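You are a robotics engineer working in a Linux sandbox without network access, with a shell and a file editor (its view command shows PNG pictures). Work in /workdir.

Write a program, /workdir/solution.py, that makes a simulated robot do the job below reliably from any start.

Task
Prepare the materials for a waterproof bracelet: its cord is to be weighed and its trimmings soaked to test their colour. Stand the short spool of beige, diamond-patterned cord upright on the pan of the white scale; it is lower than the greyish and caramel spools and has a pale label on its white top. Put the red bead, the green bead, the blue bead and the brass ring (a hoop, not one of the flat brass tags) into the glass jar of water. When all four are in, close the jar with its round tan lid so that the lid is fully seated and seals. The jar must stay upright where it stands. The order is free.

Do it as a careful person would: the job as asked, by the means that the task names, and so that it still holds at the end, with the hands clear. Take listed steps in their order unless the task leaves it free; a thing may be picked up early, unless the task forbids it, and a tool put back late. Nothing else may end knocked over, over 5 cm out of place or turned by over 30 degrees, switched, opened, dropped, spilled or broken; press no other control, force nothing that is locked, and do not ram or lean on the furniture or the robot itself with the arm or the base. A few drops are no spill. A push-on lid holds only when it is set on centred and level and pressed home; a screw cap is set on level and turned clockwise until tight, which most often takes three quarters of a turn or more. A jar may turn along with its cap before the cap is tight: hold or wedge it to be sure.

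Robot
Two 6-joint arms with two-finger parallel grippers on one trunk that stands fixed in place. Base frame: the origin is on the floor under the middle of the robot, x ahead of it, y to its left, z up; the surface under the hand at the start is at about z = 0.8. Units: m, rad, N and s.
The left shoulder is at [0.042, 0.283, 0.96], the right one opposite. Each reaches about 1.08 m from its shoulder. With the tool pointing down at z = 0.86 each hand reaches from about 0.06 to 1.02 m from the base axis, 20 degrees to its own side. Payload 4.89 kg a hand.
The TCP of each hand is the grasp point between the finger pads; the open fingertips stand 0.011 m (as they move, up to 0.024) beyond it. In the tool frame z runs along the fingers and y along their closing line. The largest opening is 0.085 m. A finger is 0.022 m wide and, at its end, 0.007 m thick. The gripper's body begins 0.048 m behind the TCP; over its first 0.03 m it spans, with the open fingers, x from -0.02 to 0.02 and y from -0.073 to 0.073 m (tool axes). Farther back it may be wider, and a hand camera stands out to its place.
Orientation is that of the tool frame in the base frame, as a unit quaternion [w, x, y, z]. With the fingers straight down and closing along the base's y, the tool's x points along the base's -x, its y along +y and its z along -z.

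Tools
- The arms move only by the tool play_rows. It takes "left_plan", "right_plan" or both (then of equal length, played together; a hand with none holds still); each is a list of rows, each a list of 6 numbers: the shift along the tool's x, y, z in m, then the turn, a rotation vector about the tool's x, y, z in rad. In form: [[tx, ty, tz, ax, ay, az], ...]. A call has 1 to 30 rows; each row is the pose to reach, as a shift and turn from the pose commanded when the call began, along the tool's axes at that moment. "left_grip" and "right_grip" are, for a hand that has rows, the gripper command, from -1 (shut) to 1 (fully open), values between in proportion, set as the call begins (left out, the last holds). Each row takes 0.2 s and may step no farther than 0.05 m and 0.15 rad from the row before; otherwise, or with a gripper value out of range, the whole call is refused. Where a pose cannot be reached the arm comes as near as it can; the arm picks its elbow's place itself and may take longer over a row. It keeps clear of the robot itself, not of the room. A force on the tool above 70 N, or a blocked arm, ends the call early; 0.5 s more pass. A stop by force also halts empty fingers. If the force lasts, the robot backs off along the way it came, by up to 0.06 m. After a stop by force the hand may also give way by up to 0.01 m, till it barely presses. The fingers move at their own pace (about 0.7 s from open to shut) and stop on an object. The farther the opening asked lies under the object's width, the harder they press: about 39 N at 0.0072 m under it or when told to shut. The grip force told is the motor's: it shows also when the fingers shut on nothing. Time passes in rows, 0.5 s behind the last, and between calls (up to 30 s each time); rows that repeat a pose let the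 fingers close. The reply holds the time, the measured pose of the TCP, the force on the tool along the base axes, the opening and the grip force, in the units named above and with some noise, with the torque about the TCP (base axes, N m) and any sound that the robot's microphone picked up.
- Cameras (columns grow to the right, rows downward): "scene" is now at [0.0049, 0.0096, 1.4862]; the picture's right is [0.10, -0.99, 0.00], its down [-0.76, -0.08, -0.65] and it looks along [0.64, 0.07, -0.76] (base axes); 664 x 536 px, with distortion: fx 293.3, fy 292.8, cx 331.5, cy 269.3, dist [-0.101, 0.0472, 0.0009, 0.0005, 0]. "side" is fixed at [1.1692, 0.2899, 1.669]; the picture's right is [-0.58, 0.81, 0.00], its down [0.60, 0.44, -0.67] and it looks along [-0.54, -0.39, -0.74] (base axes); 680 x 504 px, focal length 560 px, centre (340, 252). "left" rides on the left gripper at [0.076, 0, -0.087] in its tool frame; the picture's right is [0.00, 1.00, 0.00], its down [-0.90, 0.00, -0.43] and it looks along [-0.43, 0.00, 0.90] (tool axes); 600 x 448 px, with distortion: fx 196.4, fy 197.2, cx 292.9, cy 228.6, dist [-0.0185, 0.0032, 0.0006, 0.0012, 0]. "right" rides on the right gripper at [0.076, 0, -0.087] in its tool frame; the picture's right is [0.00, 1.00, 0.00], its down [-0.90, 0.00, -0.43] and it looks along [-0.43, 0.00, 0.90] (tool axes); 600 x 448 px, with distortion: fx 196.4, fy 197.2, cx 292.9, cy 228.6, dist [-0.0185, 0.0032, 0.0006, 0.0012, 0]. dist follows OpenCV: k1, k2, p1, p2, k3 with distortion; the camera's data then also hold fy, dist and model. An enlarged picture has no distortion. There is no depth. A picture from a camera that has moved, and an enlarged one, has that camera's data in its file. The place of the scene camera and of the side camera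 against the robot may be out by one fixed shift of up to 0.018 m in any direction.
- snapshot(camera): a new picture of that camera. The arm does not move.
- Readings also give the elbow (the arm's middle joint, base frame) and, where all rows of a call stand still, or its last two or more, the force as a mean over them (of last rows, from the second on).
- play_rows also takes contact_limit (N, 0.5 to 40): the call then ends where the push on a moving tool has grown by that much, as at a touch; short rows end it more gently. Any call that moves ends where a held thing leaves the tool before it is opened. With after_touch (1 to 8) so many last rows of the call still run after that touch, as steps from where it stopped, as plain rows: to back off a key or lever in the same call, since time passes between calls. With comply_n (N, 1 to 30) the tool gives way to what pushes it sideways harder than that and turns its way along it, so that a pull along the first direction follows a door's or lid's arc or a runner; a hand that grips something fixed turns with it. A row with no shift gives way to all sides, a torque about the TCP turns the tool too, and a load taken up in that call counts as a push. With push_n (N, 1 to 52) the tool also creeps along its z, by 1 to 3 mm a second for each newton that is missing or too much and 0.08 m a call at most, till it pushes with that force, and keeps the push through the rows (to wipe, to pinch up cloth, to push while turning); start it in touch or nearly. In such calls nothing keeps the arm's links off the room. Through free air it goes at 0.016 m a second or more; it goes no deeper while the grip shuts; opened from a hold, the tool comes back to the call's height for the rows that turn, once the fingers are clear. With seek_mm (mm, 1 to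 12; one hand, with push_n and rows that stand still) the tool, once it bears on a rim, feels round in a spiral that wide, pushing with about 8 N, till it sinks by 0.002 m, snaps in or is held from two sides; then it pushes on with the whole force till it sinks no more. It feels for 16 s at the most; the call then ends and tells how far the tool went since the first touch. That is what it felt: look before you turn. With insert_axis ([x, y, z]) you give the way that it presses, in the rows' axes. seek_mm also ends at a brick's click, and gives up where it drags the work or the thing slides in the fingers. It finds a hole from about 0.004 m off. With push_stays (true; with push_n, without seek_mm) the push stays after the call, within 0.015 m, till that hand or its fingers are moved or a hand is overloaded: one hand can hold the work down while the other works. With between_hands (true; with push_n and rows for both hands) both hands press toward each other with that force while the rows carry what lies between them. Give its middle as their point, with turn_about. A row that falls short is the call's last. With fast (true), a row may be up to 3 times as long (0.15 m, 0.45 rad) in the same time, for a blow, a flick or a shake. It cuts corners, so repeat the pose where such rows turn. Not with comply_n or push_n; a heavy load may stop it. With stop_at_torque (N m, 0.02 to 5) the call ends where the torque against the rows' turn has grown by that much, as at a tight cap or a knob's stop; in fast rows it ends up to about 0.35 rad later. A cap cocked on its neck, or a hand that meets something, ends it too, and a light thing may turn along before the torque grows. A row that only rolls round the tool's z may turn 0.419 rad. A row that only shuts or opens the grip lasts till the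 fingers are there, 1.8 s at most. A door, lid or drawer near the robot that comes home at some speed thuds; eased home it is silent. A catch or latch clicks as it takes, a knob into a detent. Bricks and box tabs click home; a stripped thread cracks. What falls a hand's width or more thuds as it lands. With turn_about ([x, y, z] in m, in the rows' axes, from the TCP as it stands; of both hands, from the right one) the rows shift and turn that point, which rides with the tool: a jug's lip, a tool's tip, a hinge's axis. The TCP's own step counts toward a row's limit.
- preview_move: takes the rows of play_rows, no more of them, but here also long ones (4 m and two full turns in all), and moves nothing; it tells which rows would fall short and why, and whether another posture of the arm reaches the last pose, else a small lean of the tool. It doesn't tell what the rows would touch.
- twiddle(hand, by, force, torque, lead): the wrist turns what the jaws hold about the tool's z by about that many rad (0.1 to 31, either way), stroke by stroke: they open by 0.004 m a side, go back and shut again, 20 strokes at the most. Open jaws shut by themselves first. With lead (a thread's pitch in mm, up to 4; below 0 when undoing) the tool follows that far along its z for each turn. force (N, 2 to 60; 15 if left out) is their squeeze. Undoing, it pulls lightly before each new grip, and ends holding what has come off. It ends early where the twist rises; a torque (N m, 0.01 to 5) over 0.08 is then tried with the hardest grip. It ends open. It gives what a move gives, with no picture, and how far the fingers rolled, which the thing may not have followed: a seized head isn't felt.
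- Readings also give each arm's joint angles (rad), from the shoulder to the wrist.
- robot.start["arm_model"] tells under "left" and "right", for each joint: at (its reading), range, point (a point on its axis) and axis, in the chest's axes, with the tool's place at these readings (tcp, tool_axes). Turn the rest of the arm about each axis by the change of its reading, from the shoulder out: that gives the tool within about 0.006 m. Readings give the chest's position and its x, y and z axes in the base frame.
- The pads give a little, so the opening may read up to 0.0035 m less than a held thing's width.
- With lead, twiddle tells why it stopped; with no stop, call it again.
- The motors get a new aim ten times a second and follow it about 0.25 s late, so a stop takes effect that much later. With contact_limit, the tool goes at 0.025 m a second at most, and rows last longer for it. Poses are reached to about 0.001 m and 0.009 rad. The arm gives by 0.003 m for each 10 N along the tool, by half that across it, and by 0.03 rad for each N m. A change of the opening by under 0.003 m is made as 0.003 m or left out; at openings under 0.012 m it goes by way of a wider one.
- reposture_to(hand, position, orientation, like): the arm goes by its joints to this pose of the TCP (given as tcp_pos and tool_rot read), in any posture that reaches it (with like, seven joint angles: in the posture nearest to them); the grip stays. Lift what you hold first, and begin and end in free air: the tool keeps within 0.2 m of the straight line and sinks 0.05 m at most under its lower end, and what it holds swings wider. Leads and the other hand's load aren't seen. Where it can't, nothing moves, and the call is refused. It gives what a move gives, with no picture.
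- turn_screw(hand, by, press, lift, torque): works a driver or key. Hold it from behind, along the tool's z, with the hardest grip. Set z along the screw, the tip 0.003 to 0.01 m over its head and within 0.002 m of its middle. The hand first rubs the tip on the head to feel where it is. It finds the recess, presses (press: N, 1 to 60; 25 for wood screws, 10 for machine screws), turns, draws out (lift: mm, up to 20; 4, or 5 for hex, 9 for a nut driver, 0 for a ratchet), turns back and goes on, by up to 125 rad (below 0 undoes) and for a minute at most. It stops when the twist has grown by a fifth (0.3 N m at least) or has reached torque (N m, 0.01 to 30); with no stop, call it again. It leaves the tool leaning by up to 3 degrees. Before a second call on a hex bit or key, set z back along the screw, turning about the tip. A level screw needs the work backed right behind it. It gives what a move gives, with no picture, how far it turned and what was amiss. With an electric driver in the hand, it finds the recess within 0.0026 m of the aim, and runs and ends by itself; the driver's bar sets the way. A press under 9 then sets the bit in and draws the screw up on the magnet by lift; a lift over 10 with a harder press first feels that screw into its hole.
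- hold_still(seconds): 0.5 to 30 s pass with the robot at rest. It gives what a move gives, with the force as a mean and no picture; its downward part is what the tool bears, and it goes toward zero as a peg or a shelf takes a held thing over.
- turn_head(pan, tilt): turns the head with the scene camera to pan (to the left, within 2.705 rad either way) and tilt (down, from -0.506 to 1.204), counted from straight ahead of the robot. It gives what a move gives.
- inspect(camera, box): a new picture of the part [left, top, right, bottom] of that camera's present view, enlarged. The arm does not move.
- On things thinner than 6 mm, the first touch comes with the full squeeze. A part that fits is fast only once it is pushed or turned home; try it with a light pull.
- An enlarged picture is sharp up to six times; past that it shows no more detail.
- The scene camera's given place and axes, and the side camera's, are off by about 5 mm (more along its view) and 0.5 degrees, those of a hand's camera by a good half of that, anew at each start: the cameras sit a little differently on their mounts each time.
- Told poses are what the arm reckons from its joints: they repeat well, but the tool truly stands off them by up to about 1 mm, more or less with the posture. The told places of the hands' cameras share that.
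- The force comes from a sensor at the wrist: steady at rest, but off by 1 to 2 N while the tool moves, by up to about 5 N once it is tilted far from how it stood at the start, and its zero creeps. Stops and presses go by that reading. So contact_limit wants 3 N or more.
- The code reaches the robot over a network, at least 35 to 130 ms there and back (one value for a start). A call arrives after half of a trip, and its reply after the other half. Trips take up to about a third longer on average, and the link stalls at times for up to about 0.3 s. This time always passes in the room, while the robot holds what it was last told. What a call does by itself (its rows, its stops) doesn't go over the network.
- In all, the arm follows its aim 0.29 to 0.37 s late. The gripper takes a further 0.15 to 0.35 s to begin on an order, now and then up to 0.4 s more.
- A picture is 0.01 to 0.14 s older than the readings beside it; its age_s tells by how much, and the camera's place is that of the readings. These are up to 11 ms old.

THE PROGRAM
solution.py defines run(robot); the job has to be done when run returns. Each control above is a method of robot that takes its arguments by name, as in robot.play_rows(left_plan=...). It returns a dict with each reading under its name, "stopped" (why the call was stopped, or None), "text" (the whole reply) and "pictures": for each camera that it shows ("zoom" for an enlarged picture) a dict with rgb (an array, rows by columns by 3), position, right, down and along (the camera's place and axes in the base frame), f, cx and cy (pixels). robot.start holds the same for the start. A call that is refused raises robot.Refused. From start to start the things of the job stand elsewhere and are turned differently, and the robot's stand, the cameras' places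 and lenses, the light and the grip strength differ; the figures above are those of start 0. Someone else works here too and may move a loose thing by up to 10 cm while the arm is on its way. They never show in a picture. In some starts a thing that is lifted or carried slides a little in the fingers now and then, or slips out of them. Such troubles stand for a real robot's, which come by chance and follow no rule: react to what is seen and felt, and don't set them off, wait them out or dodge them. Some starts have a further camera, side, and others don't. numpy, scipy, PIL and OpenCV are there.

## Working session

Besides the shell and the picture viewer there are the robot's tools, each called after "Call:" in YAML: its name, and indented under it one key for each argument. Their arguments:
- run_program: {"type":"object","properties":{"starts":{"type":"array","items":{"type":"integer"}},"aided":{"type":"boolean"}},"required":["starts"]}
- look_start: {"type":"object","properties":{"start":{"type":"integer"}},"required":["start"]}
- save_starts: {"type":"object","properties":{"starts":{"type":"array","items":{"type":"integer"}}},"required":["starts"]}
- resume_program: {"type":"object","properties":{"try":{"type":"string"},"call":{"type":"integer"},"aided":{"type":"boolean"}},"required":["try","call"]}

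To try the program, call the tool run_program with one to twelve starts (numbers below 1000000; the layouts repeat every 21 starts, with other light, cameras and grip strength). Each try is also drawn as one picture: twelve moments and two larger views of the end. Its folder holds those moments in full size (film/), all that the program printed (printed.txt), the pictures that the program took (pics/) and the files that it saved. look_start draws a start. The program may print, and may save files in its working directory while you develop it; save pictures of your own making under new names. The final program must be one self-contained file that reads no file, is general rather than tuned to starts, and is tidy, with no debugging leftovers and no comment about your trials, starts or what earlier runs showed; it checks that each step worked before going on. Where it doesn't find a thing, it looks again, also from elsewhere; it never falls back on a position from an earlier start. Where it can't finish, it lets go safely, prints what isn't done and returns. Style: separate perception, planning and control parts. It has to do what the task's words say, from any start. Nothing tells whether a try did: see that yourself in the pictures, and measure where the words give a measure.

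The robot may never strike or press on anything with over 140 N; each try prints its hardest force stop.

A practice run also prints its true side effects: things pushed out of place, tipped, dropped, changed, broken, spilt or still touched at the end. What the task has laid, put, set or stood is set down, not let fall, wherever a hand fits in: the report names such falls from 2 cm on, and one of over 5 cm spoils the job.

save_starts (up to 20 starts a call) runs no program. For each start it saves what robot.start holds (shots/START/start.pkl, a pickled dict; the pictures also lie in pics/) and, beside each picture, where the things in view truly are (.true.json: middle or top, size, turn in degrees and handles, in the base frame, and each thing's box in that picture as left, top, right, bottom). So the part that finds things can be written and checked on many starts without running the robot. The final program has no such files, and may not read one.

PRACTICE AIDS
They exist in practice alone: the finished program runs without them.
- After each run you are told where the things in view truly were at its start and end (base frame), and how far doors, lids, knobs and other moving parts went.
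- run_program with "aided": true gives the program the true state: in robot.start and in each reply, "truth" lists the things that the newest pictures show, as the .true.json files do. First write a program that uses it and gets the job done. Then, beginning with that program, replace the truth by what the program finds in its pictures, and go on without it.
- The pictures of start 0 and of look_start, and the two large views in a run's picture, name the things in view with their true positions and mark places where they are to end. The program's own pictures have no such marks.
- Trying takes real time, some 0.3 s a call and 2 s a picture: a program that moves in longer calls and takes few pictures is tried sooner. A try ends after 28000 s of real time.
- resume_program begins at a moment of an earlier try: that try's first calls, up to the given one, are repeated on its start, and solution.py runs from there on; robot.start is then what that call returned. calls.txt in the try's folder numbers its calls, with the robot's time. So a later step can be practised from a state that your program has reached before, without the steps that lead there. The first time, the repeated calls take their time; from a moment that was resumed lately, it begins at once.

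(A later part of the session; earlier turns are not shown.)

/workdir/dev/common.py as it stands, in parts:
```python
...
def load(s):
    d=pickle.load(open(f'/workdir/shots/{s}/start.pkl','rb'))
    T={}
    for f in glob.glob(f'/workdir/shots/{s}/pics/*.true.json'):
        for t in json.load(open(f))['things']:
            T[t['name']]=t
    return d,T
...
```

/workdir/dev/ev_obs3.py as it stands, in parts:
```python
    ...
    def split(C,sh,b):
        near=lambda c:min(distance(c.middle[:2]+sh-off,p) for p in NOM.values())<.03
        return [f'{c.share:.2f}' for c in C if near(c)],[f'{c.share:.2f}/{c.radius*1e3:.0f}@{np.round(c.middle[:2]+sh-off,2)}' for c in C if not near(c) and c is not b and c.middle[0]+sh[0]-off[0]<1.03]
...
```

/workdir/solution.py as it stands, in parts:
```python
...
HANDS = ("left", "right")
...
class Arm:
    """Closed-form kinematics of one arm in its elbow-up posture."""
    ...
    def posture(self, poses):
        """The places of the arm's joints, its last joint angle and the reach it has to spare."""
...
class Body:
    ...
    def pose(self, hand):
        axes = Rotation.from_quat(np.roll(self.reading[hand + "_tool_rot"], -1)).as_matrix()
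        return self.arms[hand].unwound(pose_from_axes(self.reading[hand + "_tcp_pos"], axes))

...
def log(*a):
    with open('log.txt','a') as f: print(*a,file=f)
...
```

Call:
run_program:
  starts: [115,116,117,118,119,120,121,122,123,124,125]

```text
start 115: the program ran to its end; ended at 477 s after 256 calls; force stops 0; side effects: none; picture: runs/024_start115/film.png
truly, at the start (base frame, m): beige diamond cord spool middle [0.822, 0.093, 0.843], turned -174.0 degrees; scale pan top [0.778, -0.275, 0.844], turned -90.0 degrees; red bead middle [0.337, -0.001, 0.808], turned 14.0 degrees; glass storage jar middle [0.527, 0.16, 0.857], turned -130.0 degrees; green bead middle [0.371, 0.227, 0.808], turned -168.0 degrees; blue bead middle [0.373, 0.155, 0.808], turned -106.0 degrees; brass lead ring middle [0.345, -0.156, 0.802], turned -83.0 degrees; pink camouflage cord spool middle [0.678, 0.218, 0.859], turned -63.0 degrees; white cord spool middle [0.697, 0.366, 0.856], turned -90.0 degrees; lid middle [0.5, -0.18, 0.813], turned -90.0 degrees; pink camouflage cord end middle [0.734, 0.222, 0.804]
truly, at the end (base frame, m): beige diamond cord spool middle [0.78, -0.276, 0.887], turned -173.0 degrees; scale pan top [0.778, -0.275, 0.844], turned -90.0 degrees; red bead middle [0.559, 0.17, 0.815], turned -55.0 degrees; glass storage jar middle [0.527, 0.159, 0.857], turned -130.0 degrees; green bead middle [0.503, 0.143, 0.815], turned 124.0 degrees; blue bead middle [0.519, 0.176, 0.815], turned 140.0 degrees; brass lead ring middle [0.498, 0.171, 0.807], turned -80.0 degrees; sealer's switch middle [0.682, -0.554, 0.858], slid to 0.0 (shut 0.0, open 0.016); press lever middle [0.78, -0.805, 1.07], turned to -0.0 degrees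 (shut 0.0, open 72.0); sealer's wire guard middle [0.747, -0.525, 0.882], turned to -0.0 degrees (shut 0.0, open 105.0); press ram middle [0.745, -0.77, 0.93], slid to 0.0 (shut -0.001, open 0.024); white cord spool middle [0.697, 0.366, 0.856], turned -90.0 degrees; scale's gram and metre key middle [0.663, -0.341, 0.838], slid to -0.0 (shut 0.0, open 0.004)
truly, parts that move: sealer's switch slides from 0 (shut) to 16 (open) mm: 0 at the start, 0 to 0 on the way, 0 at the end; press lever turns from 0 (shut) to 72 (open) degrees: -0 at the start, -0 to -0 on the way, -0 at the end; sealer's wire guard turns from 0 (shut) to 105 (open) degrees: -0 at the start, -0 to -0 on the way, -0 at the end; press ram slides from -1 (shut) to 24 (open) mm: 0 at the start, 0 to 0 on the way, 0 at the end; scale's gram and metre key slides from 0 (shut) to 4 (open) mm: -0 at the start, -0 to -0 on the way, -0 at the end; scale's ON key slides from 0 (shut) to 4 (open) mm: -0 at the start, -0 to -0 on the way, -0 at the end; scale's ZERO key slides from 0 (shut) to 4 (open) mm: -0 at the start, -0 to -0 on the way, -0 at the end; scale pan slides from -2 (shut) to 8 (open) mm: -0 at the start, -0 to 0.6 on the way, 0.4 at the end
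brass ring in the jar: the hand stopped short in the jar's mouth
All done.

start 116: the program ran to its end; ended at 476 s after 240 calls; force stops 0; side effects: none; picture: runs/024_start116/film.png
truly, at the start (base frame, m): beige diamond cord spool middle [0.871, 0.209, 0.843], turned -81.0 degrees; scale pan top [0.828, -0.225, 0.844], turned -90.0 degrees; red bead middle [0.433, 0.063, 0.808], turned -151.0 degrees; glass storage jar middle [0.609, 0.113, 0.857], turned -70.0 degrees; green bead middle [0.381, 0.368, 0.808], turned -81.0 degrees; blue bead middle [0.587, -0.051, 0.808], turned -107.0 degrees; brass lead ring middle [0.637, -0.061, 0.802], turned 146.0 degrees; lid middle [0.55, -0.13, 0.813], turned -90.0 degrees; scale's ON key middle [0.713, -0.235, 0.838], slid to -0.0 (shut 0.0, open 0.004); scale's ZERO key middle [0.713, -0.263, 0.838], slid to -0.0 (shut 0.0, open 0.004); scale's gram and metre key middle [0.713, -0.291, 0.838], slid to -0.0 (shut 0.0, open 0.004); cord scale middle [0.795, -0.225, 0.815], turned -90.0 degrees; scale pan middle [0.828, -0.225, 0.841], slid to -0.0 (shut -0.002, open 0.008); sealer's wire guard middle [0.797, -0.475, 0.882], turned to -0.0 degrees (shut 0.0, open 105.0); pink camouflage cord spool middle [0.728, 0.268, 0.859], turned -63.0 degrees; sealer's switch middle [0.732, -0.504, 0.858], slid to 0.0 (shut 0.0, open 0.016)
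truly, at the end (base frame, m): beige diamond cord spool middle [0.834, -0.223, 0.887], turned -160.0 degrees; scale pan top [0.828, -0.225, 0.844], turned -90.0 degrees; red bead middle [0.634, 0.089, 0.815], turned -115.0 degrees; glass storage jar middle [0.609, 0.112, 0.857], turned -70.0 degrees; green bead middle [0.574, 0.103, 0.815], turned 116.0 degrees; blue bead middle [0.632, 0.118, 0.815], turned -47.0 degrees; brass lead ring middle [0.61, 0.112, 0.807], turned 145.0 degrees; press lever middle [0.83, -0.755, 1.07], turned to -0.0 degrees (shut 0.0, open 72.0); sealer's switch middle [0.732, -0.504, 0.858], slid to 0.0 (shut 0.0, open 0.016); press ram middle [0.795, -0.72, 0.93], slid to 0.0 (shut -0.001, open 0.024); sealer's wire guard middle [0.797, -0.475, 0.882], turned to -0.0 degrees (shut 0.0, open 105.0); white cord spool middle [0.747, 0.416, 0.856], turned -90.0 degrees
truly, parts that move: scale's ON key slides from 0 (shut) to 4 (open) mm: -0 at the start, -0 to -0 on the way, -0 at the end; scale's ZERO key slides from 0 (shut) to 4 (open) mm: -0 at the start, -0 to -0 on the way, -0 at the end; scale's gram and metre key slides from 0 (shut) to 4 (open) mm: -0 at the start, -0 to -0 on the way, -0 at the end; scale pan slides from -2 (shut) to 8 (open) mm: -0 at the start, -0 to 0.6 on the way, 0.4 at the end; sealer's wire guard turns from 0 (shut) to 105 (open) degrees: -0 at the start, -0 to -0 on the way, -0 at the end; sealer's switch slides from 0 (shut) to 16 (open) mm: 0 at the start, 0 to 0 on the way, 0 at the end; press lever turns from 0 (shut) to 72 (open) degrees: -0 at the start, -0 to -0 on the way, -0 at the end; press ram slides from -1 (shut) to 24 (open) mm: 0 at the start, 0 to 0 on the way, 0 at the end
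All done.

start 117: the program ran to its end; ended at 512 s after 274 calls; force stops 0; side effects: none; picture: runs/024_start117/film.png
truly, at the start (base frame, m): beige diamond cord spool middle [0.971, 0.259, 0.843], turned -81.0 degrees; scale pan top [0.929, -0.175, 0.844], turned -90.0 degrees; red bead middle [0.785, 0.107, 0.808], turned 51.0 degrees; glass storage jar middle [0.896, 0.137, 0.857], turned 91.0 degrees; green bead middle [0.768, 0.488, 0.808], turned -50.0 degrees; blue bead middle [0.611, 0.185, 0.808], turned 159.0 degrees; brass lead ring middle [0.511, 0.093, 0.802], turned -53.0 degrees; lid middle [0.65, -0.08, 0.813], turned -90.0 degrees
truly, at the end (base frame, m): beige diamond cord spool middle [0.933, -0.174, 0.887], turned -110.0 degrees; scale pan top [0.929, -0.175, 0.844], turned -90.0 degrees; red bead middle [0.932, 0.137, 0.813], turned 120.0 degrees; glass storage jar middle [0.896, 0.137, 0.857], turned 91.0 degrees; green bead middle [0.923, 0.159, 0.815], turned 176.0 degrees; blue bead middle [0.863, 0.144, 0.813], turned -50.0 degrees; brass lead ring middle [0.897, 0.136, 0.807], turned -49.0 degrees
truly, parts that move: scale's ON key slides from 0 (shut) to 4 (open) mm: -0 at the start, -0 to -0 on the way, -0 at the end; scale's ZERO key slides from 0 (shut) to 4 (open) mm: -0 at the start, -0 to -0 on the way, -0 at the end; scale's gram and metre key slides from 0 (shut) to 4 (open) mm: -0 at the start, -0 to -0 on the way, -0 at the end; scale pan slides from -2 (shut) to 8 (open) mm: -0 at the start, -0 to 0.4 on the way, 0.4 at the end; sealer's wire guard turns from 0 (shut) to 105 (open) degrees: -0 at the start, -0 to -0 on the way, -0 at the end; sealer's switch slides from 0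 (shut) to 16 (open) mm: 0 at the start, 0 to 0 on the way, 0 at the end; jig's thumb screw turns from 0 (shut) to 90 (open) degrees: 0 at the start, 0 to 0 on the way, 0 at the end; jig's sliding post slides from 0 (shut) to 80 (open) mm: 0 at the start, 0 to 0 on the way, 0 at the end
spool on the scale: the beige spool is no longer where it was
spool on the scale: the beige spool is no longer where it was
All done.

start 118: the program ran to its end; ended at 452 s after 237 calls; force stops 0; side effects: none; picture: runs/024_start118/film.png
truly, at the start (base frame, m): beige diamond cord spool middle [0.921, 0.109, 0.843], turned -81.0 degrees; scale pan top [0.879, -0.325, 0.844], turned -90.0 degrees; red bead middle [0.493, 0.092, 0.808], turned 162.0 degrees; glass storage jar middle [0.821, -0.051, 0.857], turned -147.0 degrees; green bead middle [0.533, 0.181, 0.808], turned 69.0 degrees; blue bead middle [0.688, 0.034, 0.808], turned -163.0 degrees; brass lead ring middle [0.479, -0.125, 0.802], turned -168.0 degrees; pink camouflage cord spool middle [0.778, 0.168, 0.859], turned -63.0 degrees; lid middle [0.6, -0.23, 0.813], turned -90.0 degrees; white cord spool middle [0.797, 0.316, 0.856], turned -90.0 degrees; scale's ON key middle [0.763, -0.335, 0.838], slid to -0.0 (shut 0.0, open 0.004); scale's ZERO key middle [0.763, -0.363, 0.838], slid to -0.0 (shut 0.0, open 0.004); scale's gram and metre key middle [0.763, -0.391, 0.838], slid to -0.0 (shut 0.0, open 0.004)
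truly, at the end (base frame, m): beige diamond cord spool middle [0.882, -0.326, 0.887], turned -82.0 degrees; scale pan top [0.879, -0.325, 0.844], turned -90.0 degrees; red bead middle [0.856, -0.041, 0.815], turned -149.0 degrees; glass storage jar middle [0.821, -0.051, 0.857], turned -147.0 degrees; green bead middle [0.854, -0.061, 0.815], turned 66.0 degrees; blue bead middle [0.82, -0.048, 0.815], turned -66.0 degrees; brass lead ring middle [0.821, -0.049, 0.807], turned -167.0 degrees; sealer's switch middle [0.782, -0.604, 0.858], slid to 0.0 (shut 0.0, open 0.016)
truly, parts that move: scale's ON key slides from 0 (shut) to 4 (open) mm: -0 at the start, -0 to -0 on the way, -0 at the end; scale's ZERO key slides from 0 (shut) to 4 (open) mm: -0 at the start, -0 to -0 on the way, -0 at the end; scale's gram and metre key slides from 0 (shut) to 4 (open) mm: -0 at the start, -0 to -0 on the way, -0 at the end; sealer's switch slides from 0 (shut) to 16 (open) mm: 0 at the start, 0 to 0 on the way, 0 at the end; scale pan slides from -2 (shut) to 8 (open) mm: -0 at the start, -0 to 0.4 on the way, 0.4 at the end; sealer's wire guard turns from 0 (shut) to 105 (open) degrees: -0 at the start, -0 to -0 on the way, -0 at the end; jig's thumb screw turns from 0 (shut) to 90 (open) degrees: 0 at the start, 0 to 0 on the way, 0 at the end; jig's sliding post slides from 0 (shut) to 80 (open) mm: 0 at the start, 0 to 0 on the way, 0 at the end
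All done.

start 119: the program ran to its end; ended at 591 s after 297 calls; force stops 0; side effects: none; picture: runs/024_start119/film.png
truly, at the start (base frame, m): beige diamond cord spool middle [0.867, 0.055, 0.843], turned 14.0 degrees; scale pan top [0.828, -0.325, 0.844], turned -90.0 degrees; red bead middle [0.38, 0.066, 0.808], turned 134.0 degrees; glass storage jar middle [0.571, -0.091, 0.857], turned 104.0 degrees; green bead middle [0.45, 0.21, 0.808], turned -127.0 degrees; blue bead middle [0.512, 0.221, 0.808], turned 67.0 degrees; brass lead ring middle [0.676, -0.179, 0.802], turned 39.0 degrees; pink camouflage cord spool middle [0.728, 0.168, 0.859], turned -63.0 degrees; white cord spool middle [0.747, 0.316, 0.856], turned -90.0 degrees; lid middle [0.55, -0.23, 0.813], turned -90.0 degrees; pink camouflage cord end middle [0.784, 0.172, 0.804]; scale's ON key middle [0.713, -0.335, 0.838], slid to -0.0 (shut 0.0, open 0.004); scale's ZERO key middle [0.713, -0.363, 0.838], slid to -0.0 (shut 0.0, open 0.004)
truly, at the end (base frame, m): beige diamond cord spool middle [0.829, -0.324, 0.887], turned 14.0 degrees; scale pan top [0.828, -0.325, 0.844], turned -90.0 degrees; red bead middle [0.58, -0.125, 0.858], turned 31.0 degrees; glass storage jar middle [0.571, -0.091, 0.857], turned 104.0 degrees; green bead middle [0.561, -0.066, 0.859], turned -118.0 degrees; blue bead middle [0.566, -0.093, 0.859], turned -68.0 degrees; brass lead ring middle [0.572, -0.092, 0.807], turned 35.0 degrees; sealer's switch middle [0.732, -0.604, 0.858], slid to 0.0 (shut 0.0, open 0.016); sealer's wire guard middle [0.797, -0.575, 0.882], turned to -0.0 degrees (shut 0.0, open 105.0); scale's gram and metre key middle [0.713, -0.391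, 0.838], slid to -0.0 (shut 0.0, open 0.004)
truly, parts that move: scale's ON key slides from 0 (shut) to 4 (open) mm: -0 at the start, -0 to -0 on the way, -0 at the end; scale's ZERO key slides from 0 (shut) to 4 (open) mm: -0 at the start, -0 to -0 on the way, -0 at the end; sealer's switch slides from 0 (shut) to 16 (open) mm: 0 at the start, 0 to 0 on the way, 0 at the end; sealer's wire guard turns from 0 (shut) to 105 (open) degrees: -0 at the start, -0 to -0 on the way, -0 at the end; scale's gram and metre key slides from 0 (shut) to 4 (open) mm: -0 at the start, -0 to -0 on the way, -0 at the end; scale pan slides from -2 (shut) to 8 (open) mm: -0 at the start, -0 to 0.6 on the way, 0.4 at the end; jig's thumb screw turns from 0 (shut) to 90 (open) degrees: 0 at the start, 0 to 0 on the way, 0 at the end; jig's sliding post slides from 0 (shut) to 80 (open) mm: 0 at the start, 0 to 0 on the way, 0 at the end
jar closed: stopped in row 13 (left hand): the arm was blocked (arm near the other arm); the commanded pose is now the measured one
jar closed: stopped in row 13 (left hand): the arm was blocked (arm near the other arm); the commanded pose is now the measured one
jar closed: stopped in row 13 (left hand): the arm was blocked (arm near the other arm); the commanded pose is now the measured one
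jar closed: stopped in row 13 (left hand): the arm was blocked (arm near the other arm); the commanded pose is now the measured one
jar closed: stopped in row 13 (left hand): the arm was blocked (arm near the other arm); the commanded pose is now the measured one
Not done: jar closed

start 120: the program ran to its end; ended at 467 s after 250 calls; force stops 0; side effects: none; picture: runs/024_start120/film.png
truly, at the start (base frame, m): beige diamond cord spool middle [0.876, 0.049, 0.843], turned 70.0 degrees; scale pan top [0.828, -0.325, 0.844], turned -90.0 degrees; red bead middle [0.428, 0.095, 0.808], turned 124.0 degrees; glass storage jar middle [0.675, -0.042, 0.857], turned 19.0 degrees; green bead middle [0.523, 0.148, 0.808], turned 52.0 degrees; blue bead middle [0.497, -0.145, 0.808], turned -140.0 degrees; brass lead ring middle [0.406, -0.09, 0.802], turned 17.0 degrees; lid middle [0.55, -0.23, 0.813], turned -90.0 degrees; scale's ON key middle [0.713, -0.335, 0.838], slid to -0.0 (shut 0.0, open 0.004); scale's ZERO key middle [0.713, -0.363, 0.838], slid to -0.0 (shut 0.0, open 0.004); scale's gram and metre key middle [0.713, -0.391, 0.838], slid to -0.0 (shut 0.0, open 0.004); cord scale middle [0.795, -0.325, 0.815], turned -90.0 degrees; scale pan middle [0.828, -0.325, 0.841], slid to -0.0 (shut -0.002, open 0.008); pink camouflage cord spool middle [0.728, 0.168, 0.859], turned -63.0 degrees
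truly, at the end (base frame, m): beige diamond cord spool middle [0.829, -0.324, 0.887], turned 70.0 degrees; scale pan top [0.828, -0.325, 0.844], turned -90.0 degrees; red bead middle [0.656, -0.062, 0.813], turned -90.0 degrees; glass storage jar middle [0.675, -0.042, 0.857], turned 19.0 degrees; green bead middle [0.692, -0.02, 0.813], turned 48.0 degrees; blue bead middle [0.673, -0.041, 0.813], turned -129.0 degrees; brass lead ring middle [0.674, -0.041, 0.807], turned -2.0 degrees; sealer's switch middle [0.732, -0.604, 0.858], slid to 0.0 (shut 0.0, open 0.016); sealer's wire guard middle [0.797, -0.575, 0.882], turned to -0.0 degrees (shut 0.0, open 105.0); scale's gram and metre key middle [0.713, -0.391, 0.838], slid to -0.0 (shut 0.0, open 0.004)
truly, parts that move: scale's ON key slides from 0 (shut) to 4 (open) mm: -0 at the start, -0 to -0 on the way, -0 at the end; scale's ZERO key slides from 0 (shut) to 4 (open) mm: -0 at the start, -0 to -0 on the way, -0 at the end; scale's gram and metre key slides from 0 (shut) to 4 (open) mm: -0 at the start, -0 to -0 on the way, -0 at the end; scale pan slides from -2 (shut) to 8 (open) mm: -0 at the start, -0 to 0.4 on the way, 0.4 at the end; sealer's switch slides from 0 (shut) to 16 (open) mm: 0 at the start, 0 to 0 on the way, 0 at the end; sealer's wire guard turns from 0 (shut) to 105 (open) degrees: -0 at the start, -0 to -0 on the way, -0 at the end; jig's thumb screw turns from 0 (shut) to 90 (open) degrees: 0 at the start, 0 to 0 on the way, 0 at the end; jig's sliding post slides from 0 (shut) to 80 (open) mm: 0 at the start, 0 to 0 on the way, 0 at the end
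red bead in the jar: stopped in row 10 (left hand): the held thing left the tool; the commanded pose is now the measured one
All done.

start 121: the program ran to its end; ended at 518 s after 278 calls; force stops 0; side effects: none; picture: runs/024_start121/film.png
truly, at the start (base frame, m): beige diamond cord spool middle [0.869, 0.127, 0.843], turned 90.0 degrees; scale pan top [0.828, -0.275, 0.844], turned -90.0 degrees; red bead middle [0.542, 0.231, 0.808], turned 148.0 degrees; glass storage jar middle [0.808, -0.103, 0.857], turned -8.0 degrees; green bead middle [0.534, 0.373, 0.808], turned -43.0 degrees; blue bead middle [0.612, 0.108, 0.808], turned 37.0 degrees; brass lead ring middle [0.414, 0.003, 0.802], turned 152.0 degrees; lid middle [0.55, -0.18, 0.813], turned -90.0 degrees; scale's ON key middle [0.713, -0.285, 0.838], slid to -0.0 (shut 0.0, open 0.004); scale's ZERO key middle [0.713, -0.313, 0.838], slid to -0.0 (shut 0.0, open 0.004); pink camouflage cord spool middle [0.728, 0.218, 0.859], turned -63.0 degrees; scale's gram and metre key middle [0.713, -0.341, 0.838], slid to -0.0 (shut 0.0, open 0.004); white cord spool middle [0.747, 0.366, 0.856], turned -90.0 degrees; cord scale middle [0.795, -0.275, 0.815], turned -90.0 degrees; scale pan middle [0.828, -0.275, 0.841], slid to -0.0 (shut -0.002, open 0.008); pink camouflage cord end middle [0.784, 0.222, 0.804]
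truly, at the end (base frame, m): beige diamond cord spool middle [0.832, -0.275, 0.887], turned 91.0 degrees; scale pan top [0.828, -0.275, 0.844], turned -90.0 degrees; red bead middle [0.796, -0.129, 0.815], turned -19.0 degrees; glass storage jar middle [0.808, -0.103, 0.857], turned -8.0 degrees; green bead middle [0.817, -0.073, 0.813], turned -86.0 degrees; blue bead middle [0.827, -0.123, 0.815], turned 175.0 degrees; brass lead ring middle [0.807, -0.109, 0.807], turned -117.0 degrees; sealer's switch middle [0.732, -0.554, 0.858], slid to 0.0 (shut 0.0, open 0.016); press lever middle [0.83, -0.805, 1.07], turned to -0.0 degrees (shut 0.0, open 72.0); sealer's wire guard middle [0.797, -0.525, 0.882], turned to -0.0 degrees (shut 0.0, open 105.0); press ram middle [0.795, -0.77, 0.93], slid to 0.0 (shut -0.001, open 0.024)
truly, parts that move: scale's ON key slides from 0 (shut) to 4 (open) mm: -0 at the start, -0 to -0 on the way, -0 at the end; scale's ZERO key slides from 0 (shut) to 4 (open) mm: -0 at the start, -0 to -0 on the way, -0 at the end; scale's gram and metre key slides from 0 (shut) to 4 (open) mm: -0 at the start, -0 to -0 on the way, -0 at the end; scale pan slides from -2 (shut) to 8 (open) mm: -0 at the start, -0 to 0.4 on the way, 0.4 at the end; sealer's switch slides from 0 (shut) to 16 (open) mm: 0 at the start, 0 to 0 on the way, 0 at the end; press lever turns from 0 (shut) to 72 (open) degrees: -0 at the start, -0 to -0 on the way, -0 at the end; sealer's wire guard turns from 0 (shut) to 105 (open) degrees: -0 at the start, -0 to -0 on the way, -0 at the end; press ram slides from -1 (shut) to 24 (open) mm: 0 at the start, 0 to 0 on the way, 0 at the end
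green bead in the jar: the fingers did not close on it
green bead in the jar: stopped in row 5 (left hand): the held thing left the tool; the commanded pose is now the measured one
All done.

start 122: the program ran to its end; ended at 417 s after 234 calls; force stops 0; side effects: none; picture: runs/024_start122/film.png
truly, at the start (base frame, m): beige diamond cord spool middle [0.975, 0.005, 0.843], turned 48.0 degrees; scale pan top [0.928, -0.375, 0.844], turned -90.0 degrees; red bead middle [0.661, 0.119, 0.808], turned -54.0 degrees; glass storage jar middle [0.781, -0.12, 0.857], turned 116.0 degrees; green bead middle [0.679, 0.007, 0.808], turned -35.0 degrees; blue bead middle [0.485, -0.082, 0.808], turned 12.0 degrees; brass lead ring middle [0.602, -0.1, 0.802], turned 133.0 degrees; lid middle [0.65, -0.28, 0.813], turned -90.0 degrees; scale's ON key middle [0.813, -0.385, 0.838], slid to -0.0 (shut 0.0, open 0.004); scale's ZERO key middle [0.813, -0.413, 0.838], slid to -0.0 (shut 0.0, open 0.004); scale's gram and metre key middle [0.813, -0.441, 0.838], slid to -0.0 (shut 0.0, open 0.004)
truly, at the end (base frame, m): beige diamond cord spool middle [0.929, -0.374, 0.887], turned 48.0 degrees; scale pan top [0.928, -0.375, 0.844], turned -90.0 degrees; red bead middle [0.781, -0.125, 0.815], turned -94.0 degrees; glass storage jar middle [0.781, -0.12, 0.857], turned 116.0 degrees; green bead middle [0.806, -0.123, 0.813], turned 57.0 degrees; blue bead middle [0.757, -0.104, 0.813], turned -2.0 degrees; brass lead ring middle [0.777, -0.093, 0.807], turned -61.0 degrees
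truly, parts that move: scale's ON key slides from 0 (shut) to 4 (open) mm: -0 at the start, -0 to -0 on the way, -0 at the end; scale's ZERO key slides from 0 (shut) to 4 (open) mm: -0 at the start, -0 to -0 on the way, -0 at the end; scale's gram and metre key slides from 0 (shut) to 4 (open) mm: -0 at the start, -0 to -0 on the way, -0 at the end; scale pan slides from -2 (shut) to 8 (open) mm: -0 at the start, -0 to 0.4 on the way, 0.4 at the end; sealer's wire guard turns from 0 (shut) to 105 (open) degrees: -0 at the start, -0 to -0 on the way, -0 at the end; sealer's switch slides from 0 (shut) to 16 (open) mm: 0 at the start, 0 to 0 on the way, 0 at the end; jig's thumb screw turns from 0 (shut) to 90 (open) degrees: 0 at the start, 0 to 0 on the way, 0 at the end; jig's sliding post slides from 0 (shut) to 80 (open) mm: 0 at the start, 0 to 0 on the way, 0 at the end
All done.

start 123: the program ran to its end; ended at 499 s after 298 calls; force stops 0; side effects: none; picture: runs/024_start123/film.png
truly, at the start (base frame, m): beige diamond cord spool middle [0.88, 0.017, 0.843], turned 72.0 degrees; scale pan top [0.828, -0.375, 0.844], turned -90.0 degrees; red bead middle [0.493, -0.153, 0.808], turned 89.0 degrees; glass storage jar middle [0.492, -0.027, 0.857], turned 78.0 degrees; green bead middle [0.613, -0.041, 0.808], turned -120.0 degrees; blue bead middle [0.704, -0.01, 0.808], turned -66.0 degrees; brass lead ring middle [0.413, -0.306, 0.802], turned 123.0 degrees; lid middle [0.55, -0.28, 0.813], turned -90.0 degrees; scale's ON key middle [0.713, -0.385, 0.838], slid to -0.0 (shut 0.0, open 0.004); scale's ZERO key middle [0.713, -0.413, 0.838], slid to -0.0 (shut 0.0, open 0.004); pink camouflage cord spool middle [0.728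, 0.118, 0.859], turned -63.0 degrees; scale's gram and metre key middle [0.713, -0.441, 0.838], slid to -0.0 (shut 0.0, open 0.004)
truly, at the end (base frame, m): beige diamond cord spool middle [0.831, -0.375, 0.887], turned 73.0 degrees; scale pan top [0.828, -0.375, 0.844], turned -90.0 degrees; red bead middle [0.459, -0.04, 0.815], turned 93.0 degrees; glass storage jar middle [0.492, -0.027, 0.857], turned 78.0 degrees; green bead middle [0.512, -0.037, 0.813], turned -107.0 degrees; blue bead middle [0.492, -0.027, 0.815], turned -53.0 degrees; brass lead ring middle [0.492, -0.025, 0.807], turned 124.0 degrees; sealer's switch middle [0.732, -0.654, 0.858], slid to 0.0 (shut 0.0, open 0.016); scale's gram and metre key middle [0.713, -0.441, 0.838], slid to -0.0 (shut 0.0, open 0.004); sealer's wire guard middle [0.797, -0.625, 0.882], turned to -0.0 degrees (shut 0.0, open 105.0); scale's ZERO key middle [0.713, -0.413, 0.838], slid to -0.0 (shut 0.0, open 0.004)
truly, parts that move: scale's ON key slides from 0 (shut) to 4 (open) mm: -0 at the start, -0 to -0 on the way, -0 at the end; scale's ZERO key slides from 0 (shut) to 4 (open) mm: -0 at the start, -0 to -0 on the way, -0 at the end; scale's gram and metre key slides from 0 (shut) to 4 (open) mm: -0 at the start, -0 to -0 on the way, -0 at the end; sealer's switch slides from 0 (shut) to 16 (open) mm: 0 at the start, 0 to 0 on the way, 0 at the end; sealer's wire guard turns from 0 (shut) to 105 (open) degrees: -0 at the start, -0 to -0 on the way, -0 at the end; scale pan slides from -2 (shut) to 8 (open) mm: -0 at the start, -0 to 0.4 on the way, 0.4 at the end; jig's thumb screw turns from 0 (shut) to 90 (open) degrees: 0 at the start, 0 to 0 on the way, 0 at the end; jig's sliding post slides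 from 0 (shut) to 80 (open) mm: 0 at the start, 0 to 0 on the way, 0 at the end
spool on the scale: stopped in row 16 (right hand): the held thing left the tool; the commanded pose is now the measured one
spool on the scale: the beige spool is no longer where it was
spool on the scale: stopped in row 7 (right hand): the held thing left the tool; the commanded pose is now the measured one
All done.

start 124: the program ran to its end; ended at 470 s after 256 calls; force stops 0; side effects: none; picture: runs/024_start124/film.png
truly, at the start (base frame, m): beige diamond cord spool middle [0.921, 0.109, 0.843], turned -81.0 degrees; scale pan top [0.878, -0.325, 0.844], turned -90.0 degrees; red bead middle [0.57, 0.13, 0.808], turned -90.0 degrees; glass storage jar middle [0.65, -0.05, 0.857], turned -90.0 degrees; green bead middle [0.59, 0.23, 0.808], turned -90.0 degrees; blue bead middle [0.53, 0.03, 0.808], turned -90.0 degrees; brass lead ring middle [0.52, -0.11, 0.802], turned -90.0 degrees; pink camouflage cord spool middle [0.778, 0.168, 0.859], turned -63.0 degrees; white cord spool middle [0.797, 0.316, 0.856], turned -90.0 degrees; lid middle [0.6, -0.23, 0.813], turned -90.0 degrees; pink camouflage cord end middle [0.834, 0.172, 0.804]; scale's ON key middle [0.763, -0.335, 0.838], slid to -0.0 (shut 0.0, open 0.004); scale's ZERO key middle [0.763, -0.363, 0.838], slid to -0.0 (shut 0.0, open 0.004); scale's gram and metre key middle [0.763, -0.391, 0.838], slid to -0.0 (shut 0.0, open 0.004)
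truly, at the end (base frame, m): beige diamond cord spool middle [0.88, -0.327, 0.887], turned -82.0 degrees; scale pan top [0.878, -0.325, 0.844], turned -90.0 degrees; red bead middle [0.671, -0.042, 0.813], turned 19.0 degrees; glass storage jar middle [0.65, -0.05, 0.857], turned -90.0 degrees; green bead middle [0.616, -0.043, 0.813], turned -73.0 degrees; blue bead middle [0.639, -0.084, 0.815], turned 97.0 degrees; brass lead ring middle [0.649, -0.051, 0.807], turned -92.0 degrees; sealer's switch middle [0.782, -0.604, 0.858], slid to 0.0 (shut 0.0, open 0.016)
truly, parts that move: scale's ON key slides from 0 (shut) to 4 (open) mm: -0 at the start, -0 to -0 on the way, -0 at the end; scale's ZERO key slides from 0 (shut) to 4 (open) mm: -0 at the start, -0 to -0 on the way, -0 at the end; scale's gram and metre key slides from 0 (shut) to 4 (open) mm: -0 at the start, -0 to -0 on the way, -0 at the end; sealer's switch slides from 0 (shut) to 16 (open) mm: 0 at the start, 0 to 0 on the way, 0 at the end; scale pan slides from -2 (shut) to 8 (open) mm: -0 at the start, -0 to 0.5 on the way, 0.4 at the end; sealer's wire guard turns from 0 (shut) to 105 (open) degrees: -0 at the start, -0 to -0 on the way, -0 at the end; jig's thumb screw turns from 0 (shut) to 90 (open) degrees: 0 at the start, 0 to 0 on the way, 0 at the end; jig's sliding post slides from 0 (shut) to 80 (open) mm: 0 at the start, 0 to 0 on the way, 0 at the end
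spool on the scale: the beige spool is no longer where it was
All done.

start 125: the program ran to its end; ended at 435 s after 239 calls; force stops 0; side effects: none; picture: runs/024_start125/film.png
truly, at the start (base frame, m): beige diamond cord spool middle [0.942, 0.123, 0.843], turned -98.0 degrees; scale pan top [0.879, -0.275, 0.844], turned -90.0 degrees; red bead middle [0.565, 0.248, 0.808], turned 132.0 degrees; glass storage jar middle [0.751, -0.01, 0.857], turned 37.0 degrees; green bead middle [0.454, 0.141, 0.808], turned 89.0 degrees; blue bead middle [0.626, 0.189, 0.808], turned 77.0 degrees; brass lead ring middle [0.546, -0.086, 0.802], turned 137.0 degrees; lid middle [0.6, -0.18, 0.813], turned -90.0 degrees; pink camouflage cord spool middle [0.778, 0.218, 0.859], turned -63.0 degrees
truly, at the end (base frame, m): beige diamond cord spool middle [0.878, -0.275, 0.887], turned -97.0 degrees; scale pan top [0.878, -0.275, 0.844], turned -90.0 degrees; red bead middle [0.73, -0.031, 0.815], turned 103.0 degrees; glass storage jar middle [0.751, -0.01, 0.857], turned 37.0 degrees; green bead middle [0.785, 0.001, 0.813], turned 84.0 degrees; blue bead middle [0.751, -0.012, 0.815], turned 76.0 degrees; brass lead ring middle [0.75, -0.012, 0.807], turned 135.0 degrees; sealer's switch middle [0.782, -0.554, 0.858], slid to 0.0 (shut 0.0, open 0.016)
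truly, parts that move: sealer's switch slides from 0 (shut) to 16 (open) mm: 0 at the start, 0 to 0 on the way, 0 at the end; scale's ON key slides from 0 (shut) to 4 (open) mm: -0 at the start, -0 to -0 on the way, -0 at the end; scale's ZERO key slides from 0 (shut) to 4 (open) mm: -0 at the start, -0 to -0 on the way, -0 at the end; scale's gram and metre key slides from 0 (shut) to 4 (open) mm: -0 at the start, -0 to -0 on the way, -0 at the end; scale pan slides from -2 (shut) to 8 (open) mm: -0 at the start, -0 to 0.6 on the way, 0.4 at the end; sealer's wire guard turns from 0 (shut) to 105 (open) degrees: -0 at the start, -0 to -0 on the way, -0 at the end; jig's thumb screw turns from 0 (shut) to 90 (open) degrees: 0 at the start, 0 to 0 on the way, 0 at the end; jig's sliding post slides from 0 (shut) to 80 (open) mm: 0 at the start, 0 to 0 on the way, 0 at the end
All done.
```

```bash
cd /workdir/runs/024_start119; grep -n "close_jar" log.txt | head -3; awk '/>> close_jar/{c++} c==1' log.txt | cut -c1-330 | head -60
```

```text
258:>> close_jar()
294:!! close_jar: stopped in row 13 (left hand): the arm was blocked (arm near the other arm); the commanded pose is now the measured one
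297:>> close_jar()
>> close_jar()
      #186 t=344.9 play  r8:[0.6246,-0.2302,0.9901,-0.002,0.0,0.0] F[-0.4,-0.1,0.7] w0.0357 
      #187 picture right
   spot(lid, right, [0.5486, -0.2296, 0.8], 0.1200) -> (View, ([0.5489, -0.2298, 0.8], 0.0000))
      #188 picture right
   spot(lid, right, [0.5489, -0.2298, 0.8], 0.0300) -> (View, ([0.549, -0.2297, 0.8], 0.0000))
      #189 t=347.6 play  r8:[0.6467,-0.0903,0.9904,0.006,0.0,-0.002] F[-0.1,-1.1,0.4] w0.0357 
      #190 picture right
   spot(jar, right, [0.5711, -0.0909, 0.8], 0.1200) -> (View, ([0.5704, -0.0915, 0.8], 0.0000))
      #191 picture right
   spot(jar, right, [0.5704, -0.0915, 0.8], 0.0300) -> (View, ([0.571, -0.0912, 0.8], 0.0000))
      #192 t=352.2 play  r18:[0.4796,-0.5802,1.1691,-0.0,0.0,0.006] F[0.1,-0.1,0.1] w0.0357 
      #193 t=357.3 play  l21:[0.6475,-0.0907,0.9897,0.0,-0.002,0.002] F[1.1,0.8,0.2] w0.0255 
      #194 t=358.2 play  l1:[0.6474,-0.0906,0.9898,0.002,0.0,0.0] F[1.0,1.0,0.4] w0.0255 
      #195 picture left
   spot(jar, left, [0.571, -0.0912, 0.8], 0.0300) -> (View, ([0.5703, -0.0917, 0.8], 0.0000))
   between_hands(jar) -> [0.5707, -0.0914, 0.8]
   plan_cradle([0.549, -0.2297, 0.8], [0.5707, -0.0914, 0.9055], [0.571, -0.0912, 0.8]) -> ((0.6100, 0.0000), <(13, 3)>, <(13,)>)
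      #196 t=361.0 play  l8:[0.6252,-0.2307,0.9901,0.002,-0.0,0.002] F[1.1,1.4,0.0] w0.0255 
      #197 picture left
   spot(lid, left, [0.549, -0.2297, 0.8], 0.0300) -> (View, ([0.5497, -0.2301, 0.8], 0.0000))
   between_hands(lid) -> [0.5493, -0.2299, 0.8]
   plan_cradle([0.5493, -0.2299, 0.8], [0.5707, -0.0914, 0.9055], [0.571, -0.0912, 0.8]) -> ((0.6100, 0.0000), <(13, 3)>, <(13,)>)
>> carry_lid([0.5493, -0.2299, 0.8], [0.5707, -0.0914, 0.9055], (0.6100, 0.0000), <(13, 3)>, <(13,)>)
>> cradle_lid((0.6100, 0.0000), [0.5493, -0.2299, 0.8], 1.3090)
      #198 t=366.4 play  l21:[0.5015,0.4711,1.1441,0.002,0.002,-0.002] F[1.1,-0.2,-0.4] w0.0255 
      #199 t=368.1 play  l5:[0.4817,0.5817,1.1683,-0.008,0.004,-0.004] F[0.5,0.1,0.8] w0.0255 
      #200 t=370.2 play left_grip=-0.44 right_grip=-0.44 l5:[0.4818,0.5815,1.1683,-0.008,0.004,-0.004] F[0.7,0.0,1.0] w0.0255 r5:[0.4796,-0.5803,1.169,-0.0,0.0,0.004] F[-0.1,0.1,0.3] w0.0245 
      #201 t=375.1 play  l21:[0.4533,0.1036,1.0749,-2.0831,0.3613,-0.0917] F[1.5,-0.1,0.7] w0.0255 r21:[0.5943,-0.3852,1.0763,-0.161,-0.3639,0.094] F[-0.2,-0.5,-0.6] w0.0245 
      #202 t=378.2 play  l14:[0.4372,-0.166,1.0231,-3.2565,0.565,-0.1423] F[1.4,-1.1,0.0] w0.0255 r14:[0.6599,-0.2757,1.024,-0.2513,-0.5657,0.1512] F[0.5,-0.9,-1.6] w0.0245 stops so far: 1 | stopped in row 13 (left hand): the arm was blocked (arm near the other arm); the commanded pose is now the measured one
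!! cradle_lid: stopped in row 13 (left hand): the arm was blocked (arm near the other arm); the commanded pose is now the measured one
      #203 t=380.1 play  l6:[0.4223,-0.1621,1.0233,-3.2543,0.5628,-0.1394] F[2.2,-1.3,0.7] w0.0255 r6:[0.6742,-0.28,1.0247,-0.2513,-0.566,0.1492] F[-0.2,-0.5,-1.2] w0.0245 stops so far: 1
      #204 t=381.0 play  l1:[0.4223,-0.1621,1.0233,-3.2543,0.5628,-0.1394] F[1.8,-1.1,0.6] w0.0255 r1:[0.6744,-0.2788,1.0232,-0.2513,-0.566,0.1492] F[0.1,-0.8,-0.9] w0.0245 stops so far: 1
      #205 t=385.9 play  l21:[0.4595,0.3077,1.1149,-1.2,0.2112,-0.057] F[1.0,-0.5,0.2] w0.0255 r21:[0.5507,-0.4701,1.1157,-0.0906,-0.2041,0.0574] F[0.4,-0.4,-0.2] w0.0245 stops so far: 1
      #206 t=389.3 play  l13:[0.481,0.5807,1.1682,-0.006,0.006,-0.006] F[0.4,-0.3,0.7] w0.0255 r13:[0.4794,-0.5805,1.1695,-0.002,0.0,0.002] F[0.3,-0.5,0.2] w0.0245 stops so far: 1
!! carry_lid: stopped in row 13 (left hand): the arm was blocked (arm near the other arm); the commanded pose is now the measured one
!! close_jar: stopped in row 13 (left hand): the arm was blocked (arm near the other arm); the commanded pose is now the measured one
>> lid_is_home()
   lid_is_home() -> False
```

View /workdir/runs/024_start119/film.png

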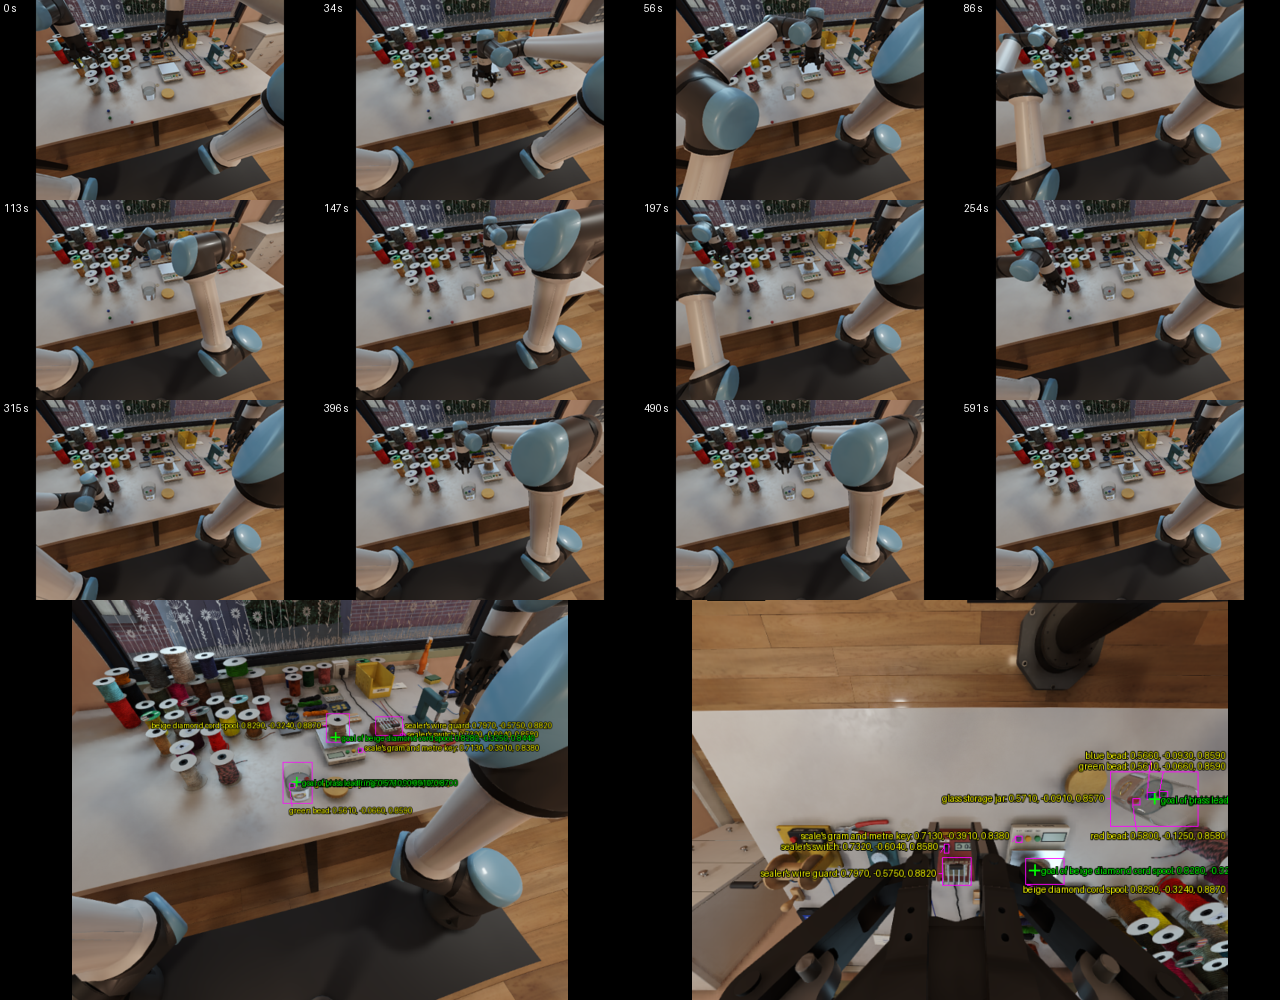

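```bash
cd /workdir; ls shots | head -3; cat > dev/ev_apart.py <<'E'
import re,glob,pickle,numpy as np,sys
exec(open('/workdir/solution.py').read())
start=pickle.load(open('/workdir/shots/0/start.pkl','rb'))
arms={h:Arm(h,start) for h in HANDS}
def segs(h,pose):
    p=arms[h].posture(pose); o=p['outside']
    return {'hand':(pose[:3]-0.08*p['axes'][:,2],p['wrist']),'link':(p['wrist'],p['fore_end']),'w1':(p['fore_end'],p['fore_end']+0.14*o),'fore':(p['fore_end']+0.127*o,p['elbow']),'upper':(p['elbow']+0.13*o,arms[h].base+0.13*o),'elb':(p['elbow'],p['elbow']+0.13*o)}
def near(l,r):
    out=[]
    t=np.linspace(0,1,30)[:,None]
    for a,(p,q) in segs('left',l).items():
        for b,(u,v) in segs('right',r).items():
            d=np.linalg.norm((p+t*(q-p))[:,None]-(u+t*(v-u))[None],axis=-1).min(); out.append((round(d,3),a,b))
    return sorted(out)
if __name__=='__main__':
  for d in sorted(glob.glob('runs/02[1-9]_start*')):
    best={}
    try: L=open(d+'/log.txt').read().split('\n')
    except: continue
    for line in L:
        m=re.search(r'l\d+:(\[[^\]]*\]).* r\d+:(\[[^\]]*\])',line)
        if m:
            l,r=np.array(eval(m[1])),np.array(eval(m[2]))
            for dd,a,b in near(l,r):
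                if dd<best.get((a,b),(9,))[0]: best[a,b]=(dd,'BLOCK' if 'near the other' in line else '')
    print(d[5:],[(k,float(v[0]),v[1]) for k,v in sorted(best.items(),key=lambda kv:kv[1])[:3]])
E
python3 dev/ev_apart.py; python3 - <<'E'
import pickle,numpy as np
s=pickle.load(open('/workdir/shots/0/start.pkl','rb'))
m=s['arm_model']['right']
for k in ('at','point','axis','range'): print(k,np.round(m[k],3).tolist())
print(m['tcp'])
E
```

```text
0
1
10
021_start105 [(('hand', 'hand'), 0.228, ''), (('hand', 'link'), 0.341, ''), (('hand', 'w1'), 0.344, '')]
021_start106 [(('hand', 'hand'), 0.229, ''), (('hand', 'link'), 0.341, ''), (('hand', 'w1'), 0.342, '')]
021_start107 [(('hand', 'hand'), 0.228, ''), (('link', 'hand'), 0.331, ''), (('w1', 'hand'), 0.331, '')]
021_start108 [(('hand', 'hand'), 0.227, ''), (('hand', 'link'), 0.335, ''), (('hand', 'w1'), 0.335, '')]
021_start109 [(('hand', 'hand'), 0.229, ''), (('hand', 'link'), 0.34, ''), (('hand', 'w1'), 0.341, '')]
021_start110 [(('hand', 'hand'), 0.23, ''), (('hand', 'link'), 0.323, ''), (('hand', 'w1'), 0.323, '')]
021_start111 [(('hand', 'hand'), 0.229, ''), (('link', 'hand'), 0.347, ''), (('hand', 'link'), 0.348, '')]
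021_start112 [(('hand', 'hand'), 0.228, ''), (('hand', 'link'), 0.346, ''), (('link', 'hand'), 0.346, '')]
021_start113 [(('hand', 'hand'), 0.228, ''), (('hand', 'link'), 0.307, ''), (('hand', 'w1'), 0.307, '')]
021_start114 [(('hand', 'hand'), 0.228, ''), (('link', 'hand'), 0.345, ''), (('hand', 'link'), 0.346, '')]
022_start109 [(('hand', 'hand'), 0.22, ''), (('hand', 'link'), 0.332, ''), (('hand', 'w1'), 0.334, '')]
022_start110 [(('hand', 'hand'), 0.223, ''), (('hand', 'link'), 0.318, ''), (('hand', 'w1'), 0.318, '')]
023_start109 [(('hand', 'hand'), 0.223, ''), (('hand', 'link'), 0.334, ''), (('hand', 'w1'), 0.335, '')]
023_start110 [(('hand', 'hand'), 0.214, ''), (('link', 'fore'), 0.282, ''), (('hand', 'fore'), 0.282, '')]
024_start115 [(('hand', 'hand'), 0.229, ''), (('hand', 'link'), 0.344, ''), (('link', 'hand'), 0.344, '')]
024_start116 [(('hand', 'hand'), 0.228, ''), (('hand', 'link'), 0.346, ''), (('link', 'hand'), 0.346, '')]
024_start117 [(('hand', 'hand'), 0.228, ''), (('link', 'hand'), 0.345, ''), (('hand', 'link'), 0.346, '')]
024_start118 [(('hand', 'hand'), 0.228, ''), (('hand', 'link'), 0.341, ''), (('hand', 'w1'), 0.344, '')]
024_start119 [(('link', 'elb'), 0.305, 'BLOCK'), (('link', 'fore'), 0.305, 'BLOCK'), (('hand', 'elb'), 0.305, 'BLOCK')]
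024_start120 [(('hand', 'hand'), 0.228, ''), (('hand', 'link'), 0.34, ''), (('hand', 'w1'), 0.341, '')]
024_start121 [(('hand', 'hand'), 0.227, ''), (('hand', 'link'), 0.342, ''), (('link', 'hand'), 0.345, '')]
024_start122 [(('hand', 'hand'), 0.229, ''), (('hand', 'link'), 0.34, ''), (('hand', 'w1'), 0.341, '')]
024_start123 [(('hand', 'hand'), 0.23, ''), (('hand', 'link'), 0.338, ''), (('hand', 'w1'), 0.338, '')]
024_start124 [(('hand', 'hand'), 0.228, ''), (('hand', 'link'), 0.322, ''), (('hand', 'w1'), 0.322, '')]
024_start125 [(('hand', 'hand'), 0.229, ''), (('hand', 'link'), 0.345, ''), (('link', 'hand'), 0.347, '')]
at [0.068, -0.088, 0.0, 1.477, 1.39, 1.571, 0.068]
point [[0.06, -0.42, 0.0], [0.051, -0.282, 0.0], [0.051, -0.282, 0.0], [0.022, -0.416, 0.423], [0.407, -0.389, 0.494], [0.398, -0.263, 0.494], [0.498, -0.256, 0.394]]
axis [[0.0, 0.0, 1.0], [-0.068, 0.998, 0.0], [0.0, 0.0, 0.0], [-0.068, 0.998, 0.0], [0.068, -0.998, 0.0], [-0.998, -0.068, -0.001], [0.001, 0.0, -1.0]]
range [[-2.967, 2.967], [-1.658, 1.955], [0.0, 0.0], [0.035, 2.862], [-1.152, 4.765], [-2.967, 2.967], [-3.054, 3.054]]
[0.4981, -0.2558, 0.2524]
```

```bash
cd /workdir; sed -i "s/'upper':(p\['elbow'\]+0.13\*o,arms\[h\].base+0.13\*o),'elb':(p\['elbow'\],p\['elbow'\]+0.13\*o)/'upper':(p['elbow']-0.138*o,arms[h].base-0.138*o),'elb':(p['elbow'],p['elbow']-0.138*o)/" dev/ev_apart.py; sed -i "s/\[:3\])$/[:3] if k!=('hand','hand')])/; s/\[:3\] if k/[:3] if k/" dev/ev_apart.py; python3 - <<'E'
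import re
s=open('/workdir/dev/ev_apart.py').read()
s=s[:s.rindex('    print(d[5:]')]+"    print(d[5:],[(k,float(v[0]),v[1]) for k,v in sorted(best.items(),key=lambda kv:kv[1]) if k!=('hand','hand')][:3])\n"
open('/workdir/dev/ev_apart.py','w').write(s)
E
python3 dev/ev_apart.py | awk '{$1=$1};1' | sort -k4 | head -8; grep -h "cradle_lid((" runs/02[14]_start*/log.txt | grep ">>" | awk '{print $NF}' | tr '\n' ' '
```

```text
023_start110 [(('link', 'upper'), 0.157, ''), (('hand', 'upper'), 0.157, ''), (('link', 'elb'), 0.166, '')]
024_start119 [(('link', 'upper'), 0.16, ''), (('hand', 'upper'), 0.16, ''), (('link', 'elb'), 0.176, 'BLOCK')]
021_start113 [(('link', 'upper'), 0.192, ''), (('hand', 'upper'), 0.192, ''), (('link', 'elb'), 0.198, '')]
022_start110 [(('hand', 'link'), 0.318, ''), (('hand', 'w1'), 0.318, ''), (('link', 'hand'), 0.34, '')]
024_start124 [(('hand', 'link'), 0.322, ''), (('hand', 'w1'), 0.322, ''), (('link', 'hand'), 0.345, '')]
021_start110 [(('hand', 'link'), 0.323, ''), (('hand', 'w1'), 0.323, ''), (('link', 'hand'), 0.348, '')]
021_start107 [(('link', 'hand'), 0.331, ''), (('w1', 'hand'), 0.331, ''), (('hand', 'link'), 0.345, '')]
022_start109 [(('hand', 'link'), 0.332, ''), (('hand', 'w1'), 0.334, ''), (('link', 'hand'), 0.34, '')]
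0.0000) 0.0000) -0.8727) 0.0000) 0.0000) 0.6109) 0.0000) 0.0000) 1.3090) 0.0000) 0.0000) 0.0000) -0.0873) 0.0000) 1.3090) 1.3090) 1.3090) 1.3090) 1.3090) 0.0000) 0.0000) 0.0000) 0.0000) 0.5236) 0.0000) 
```

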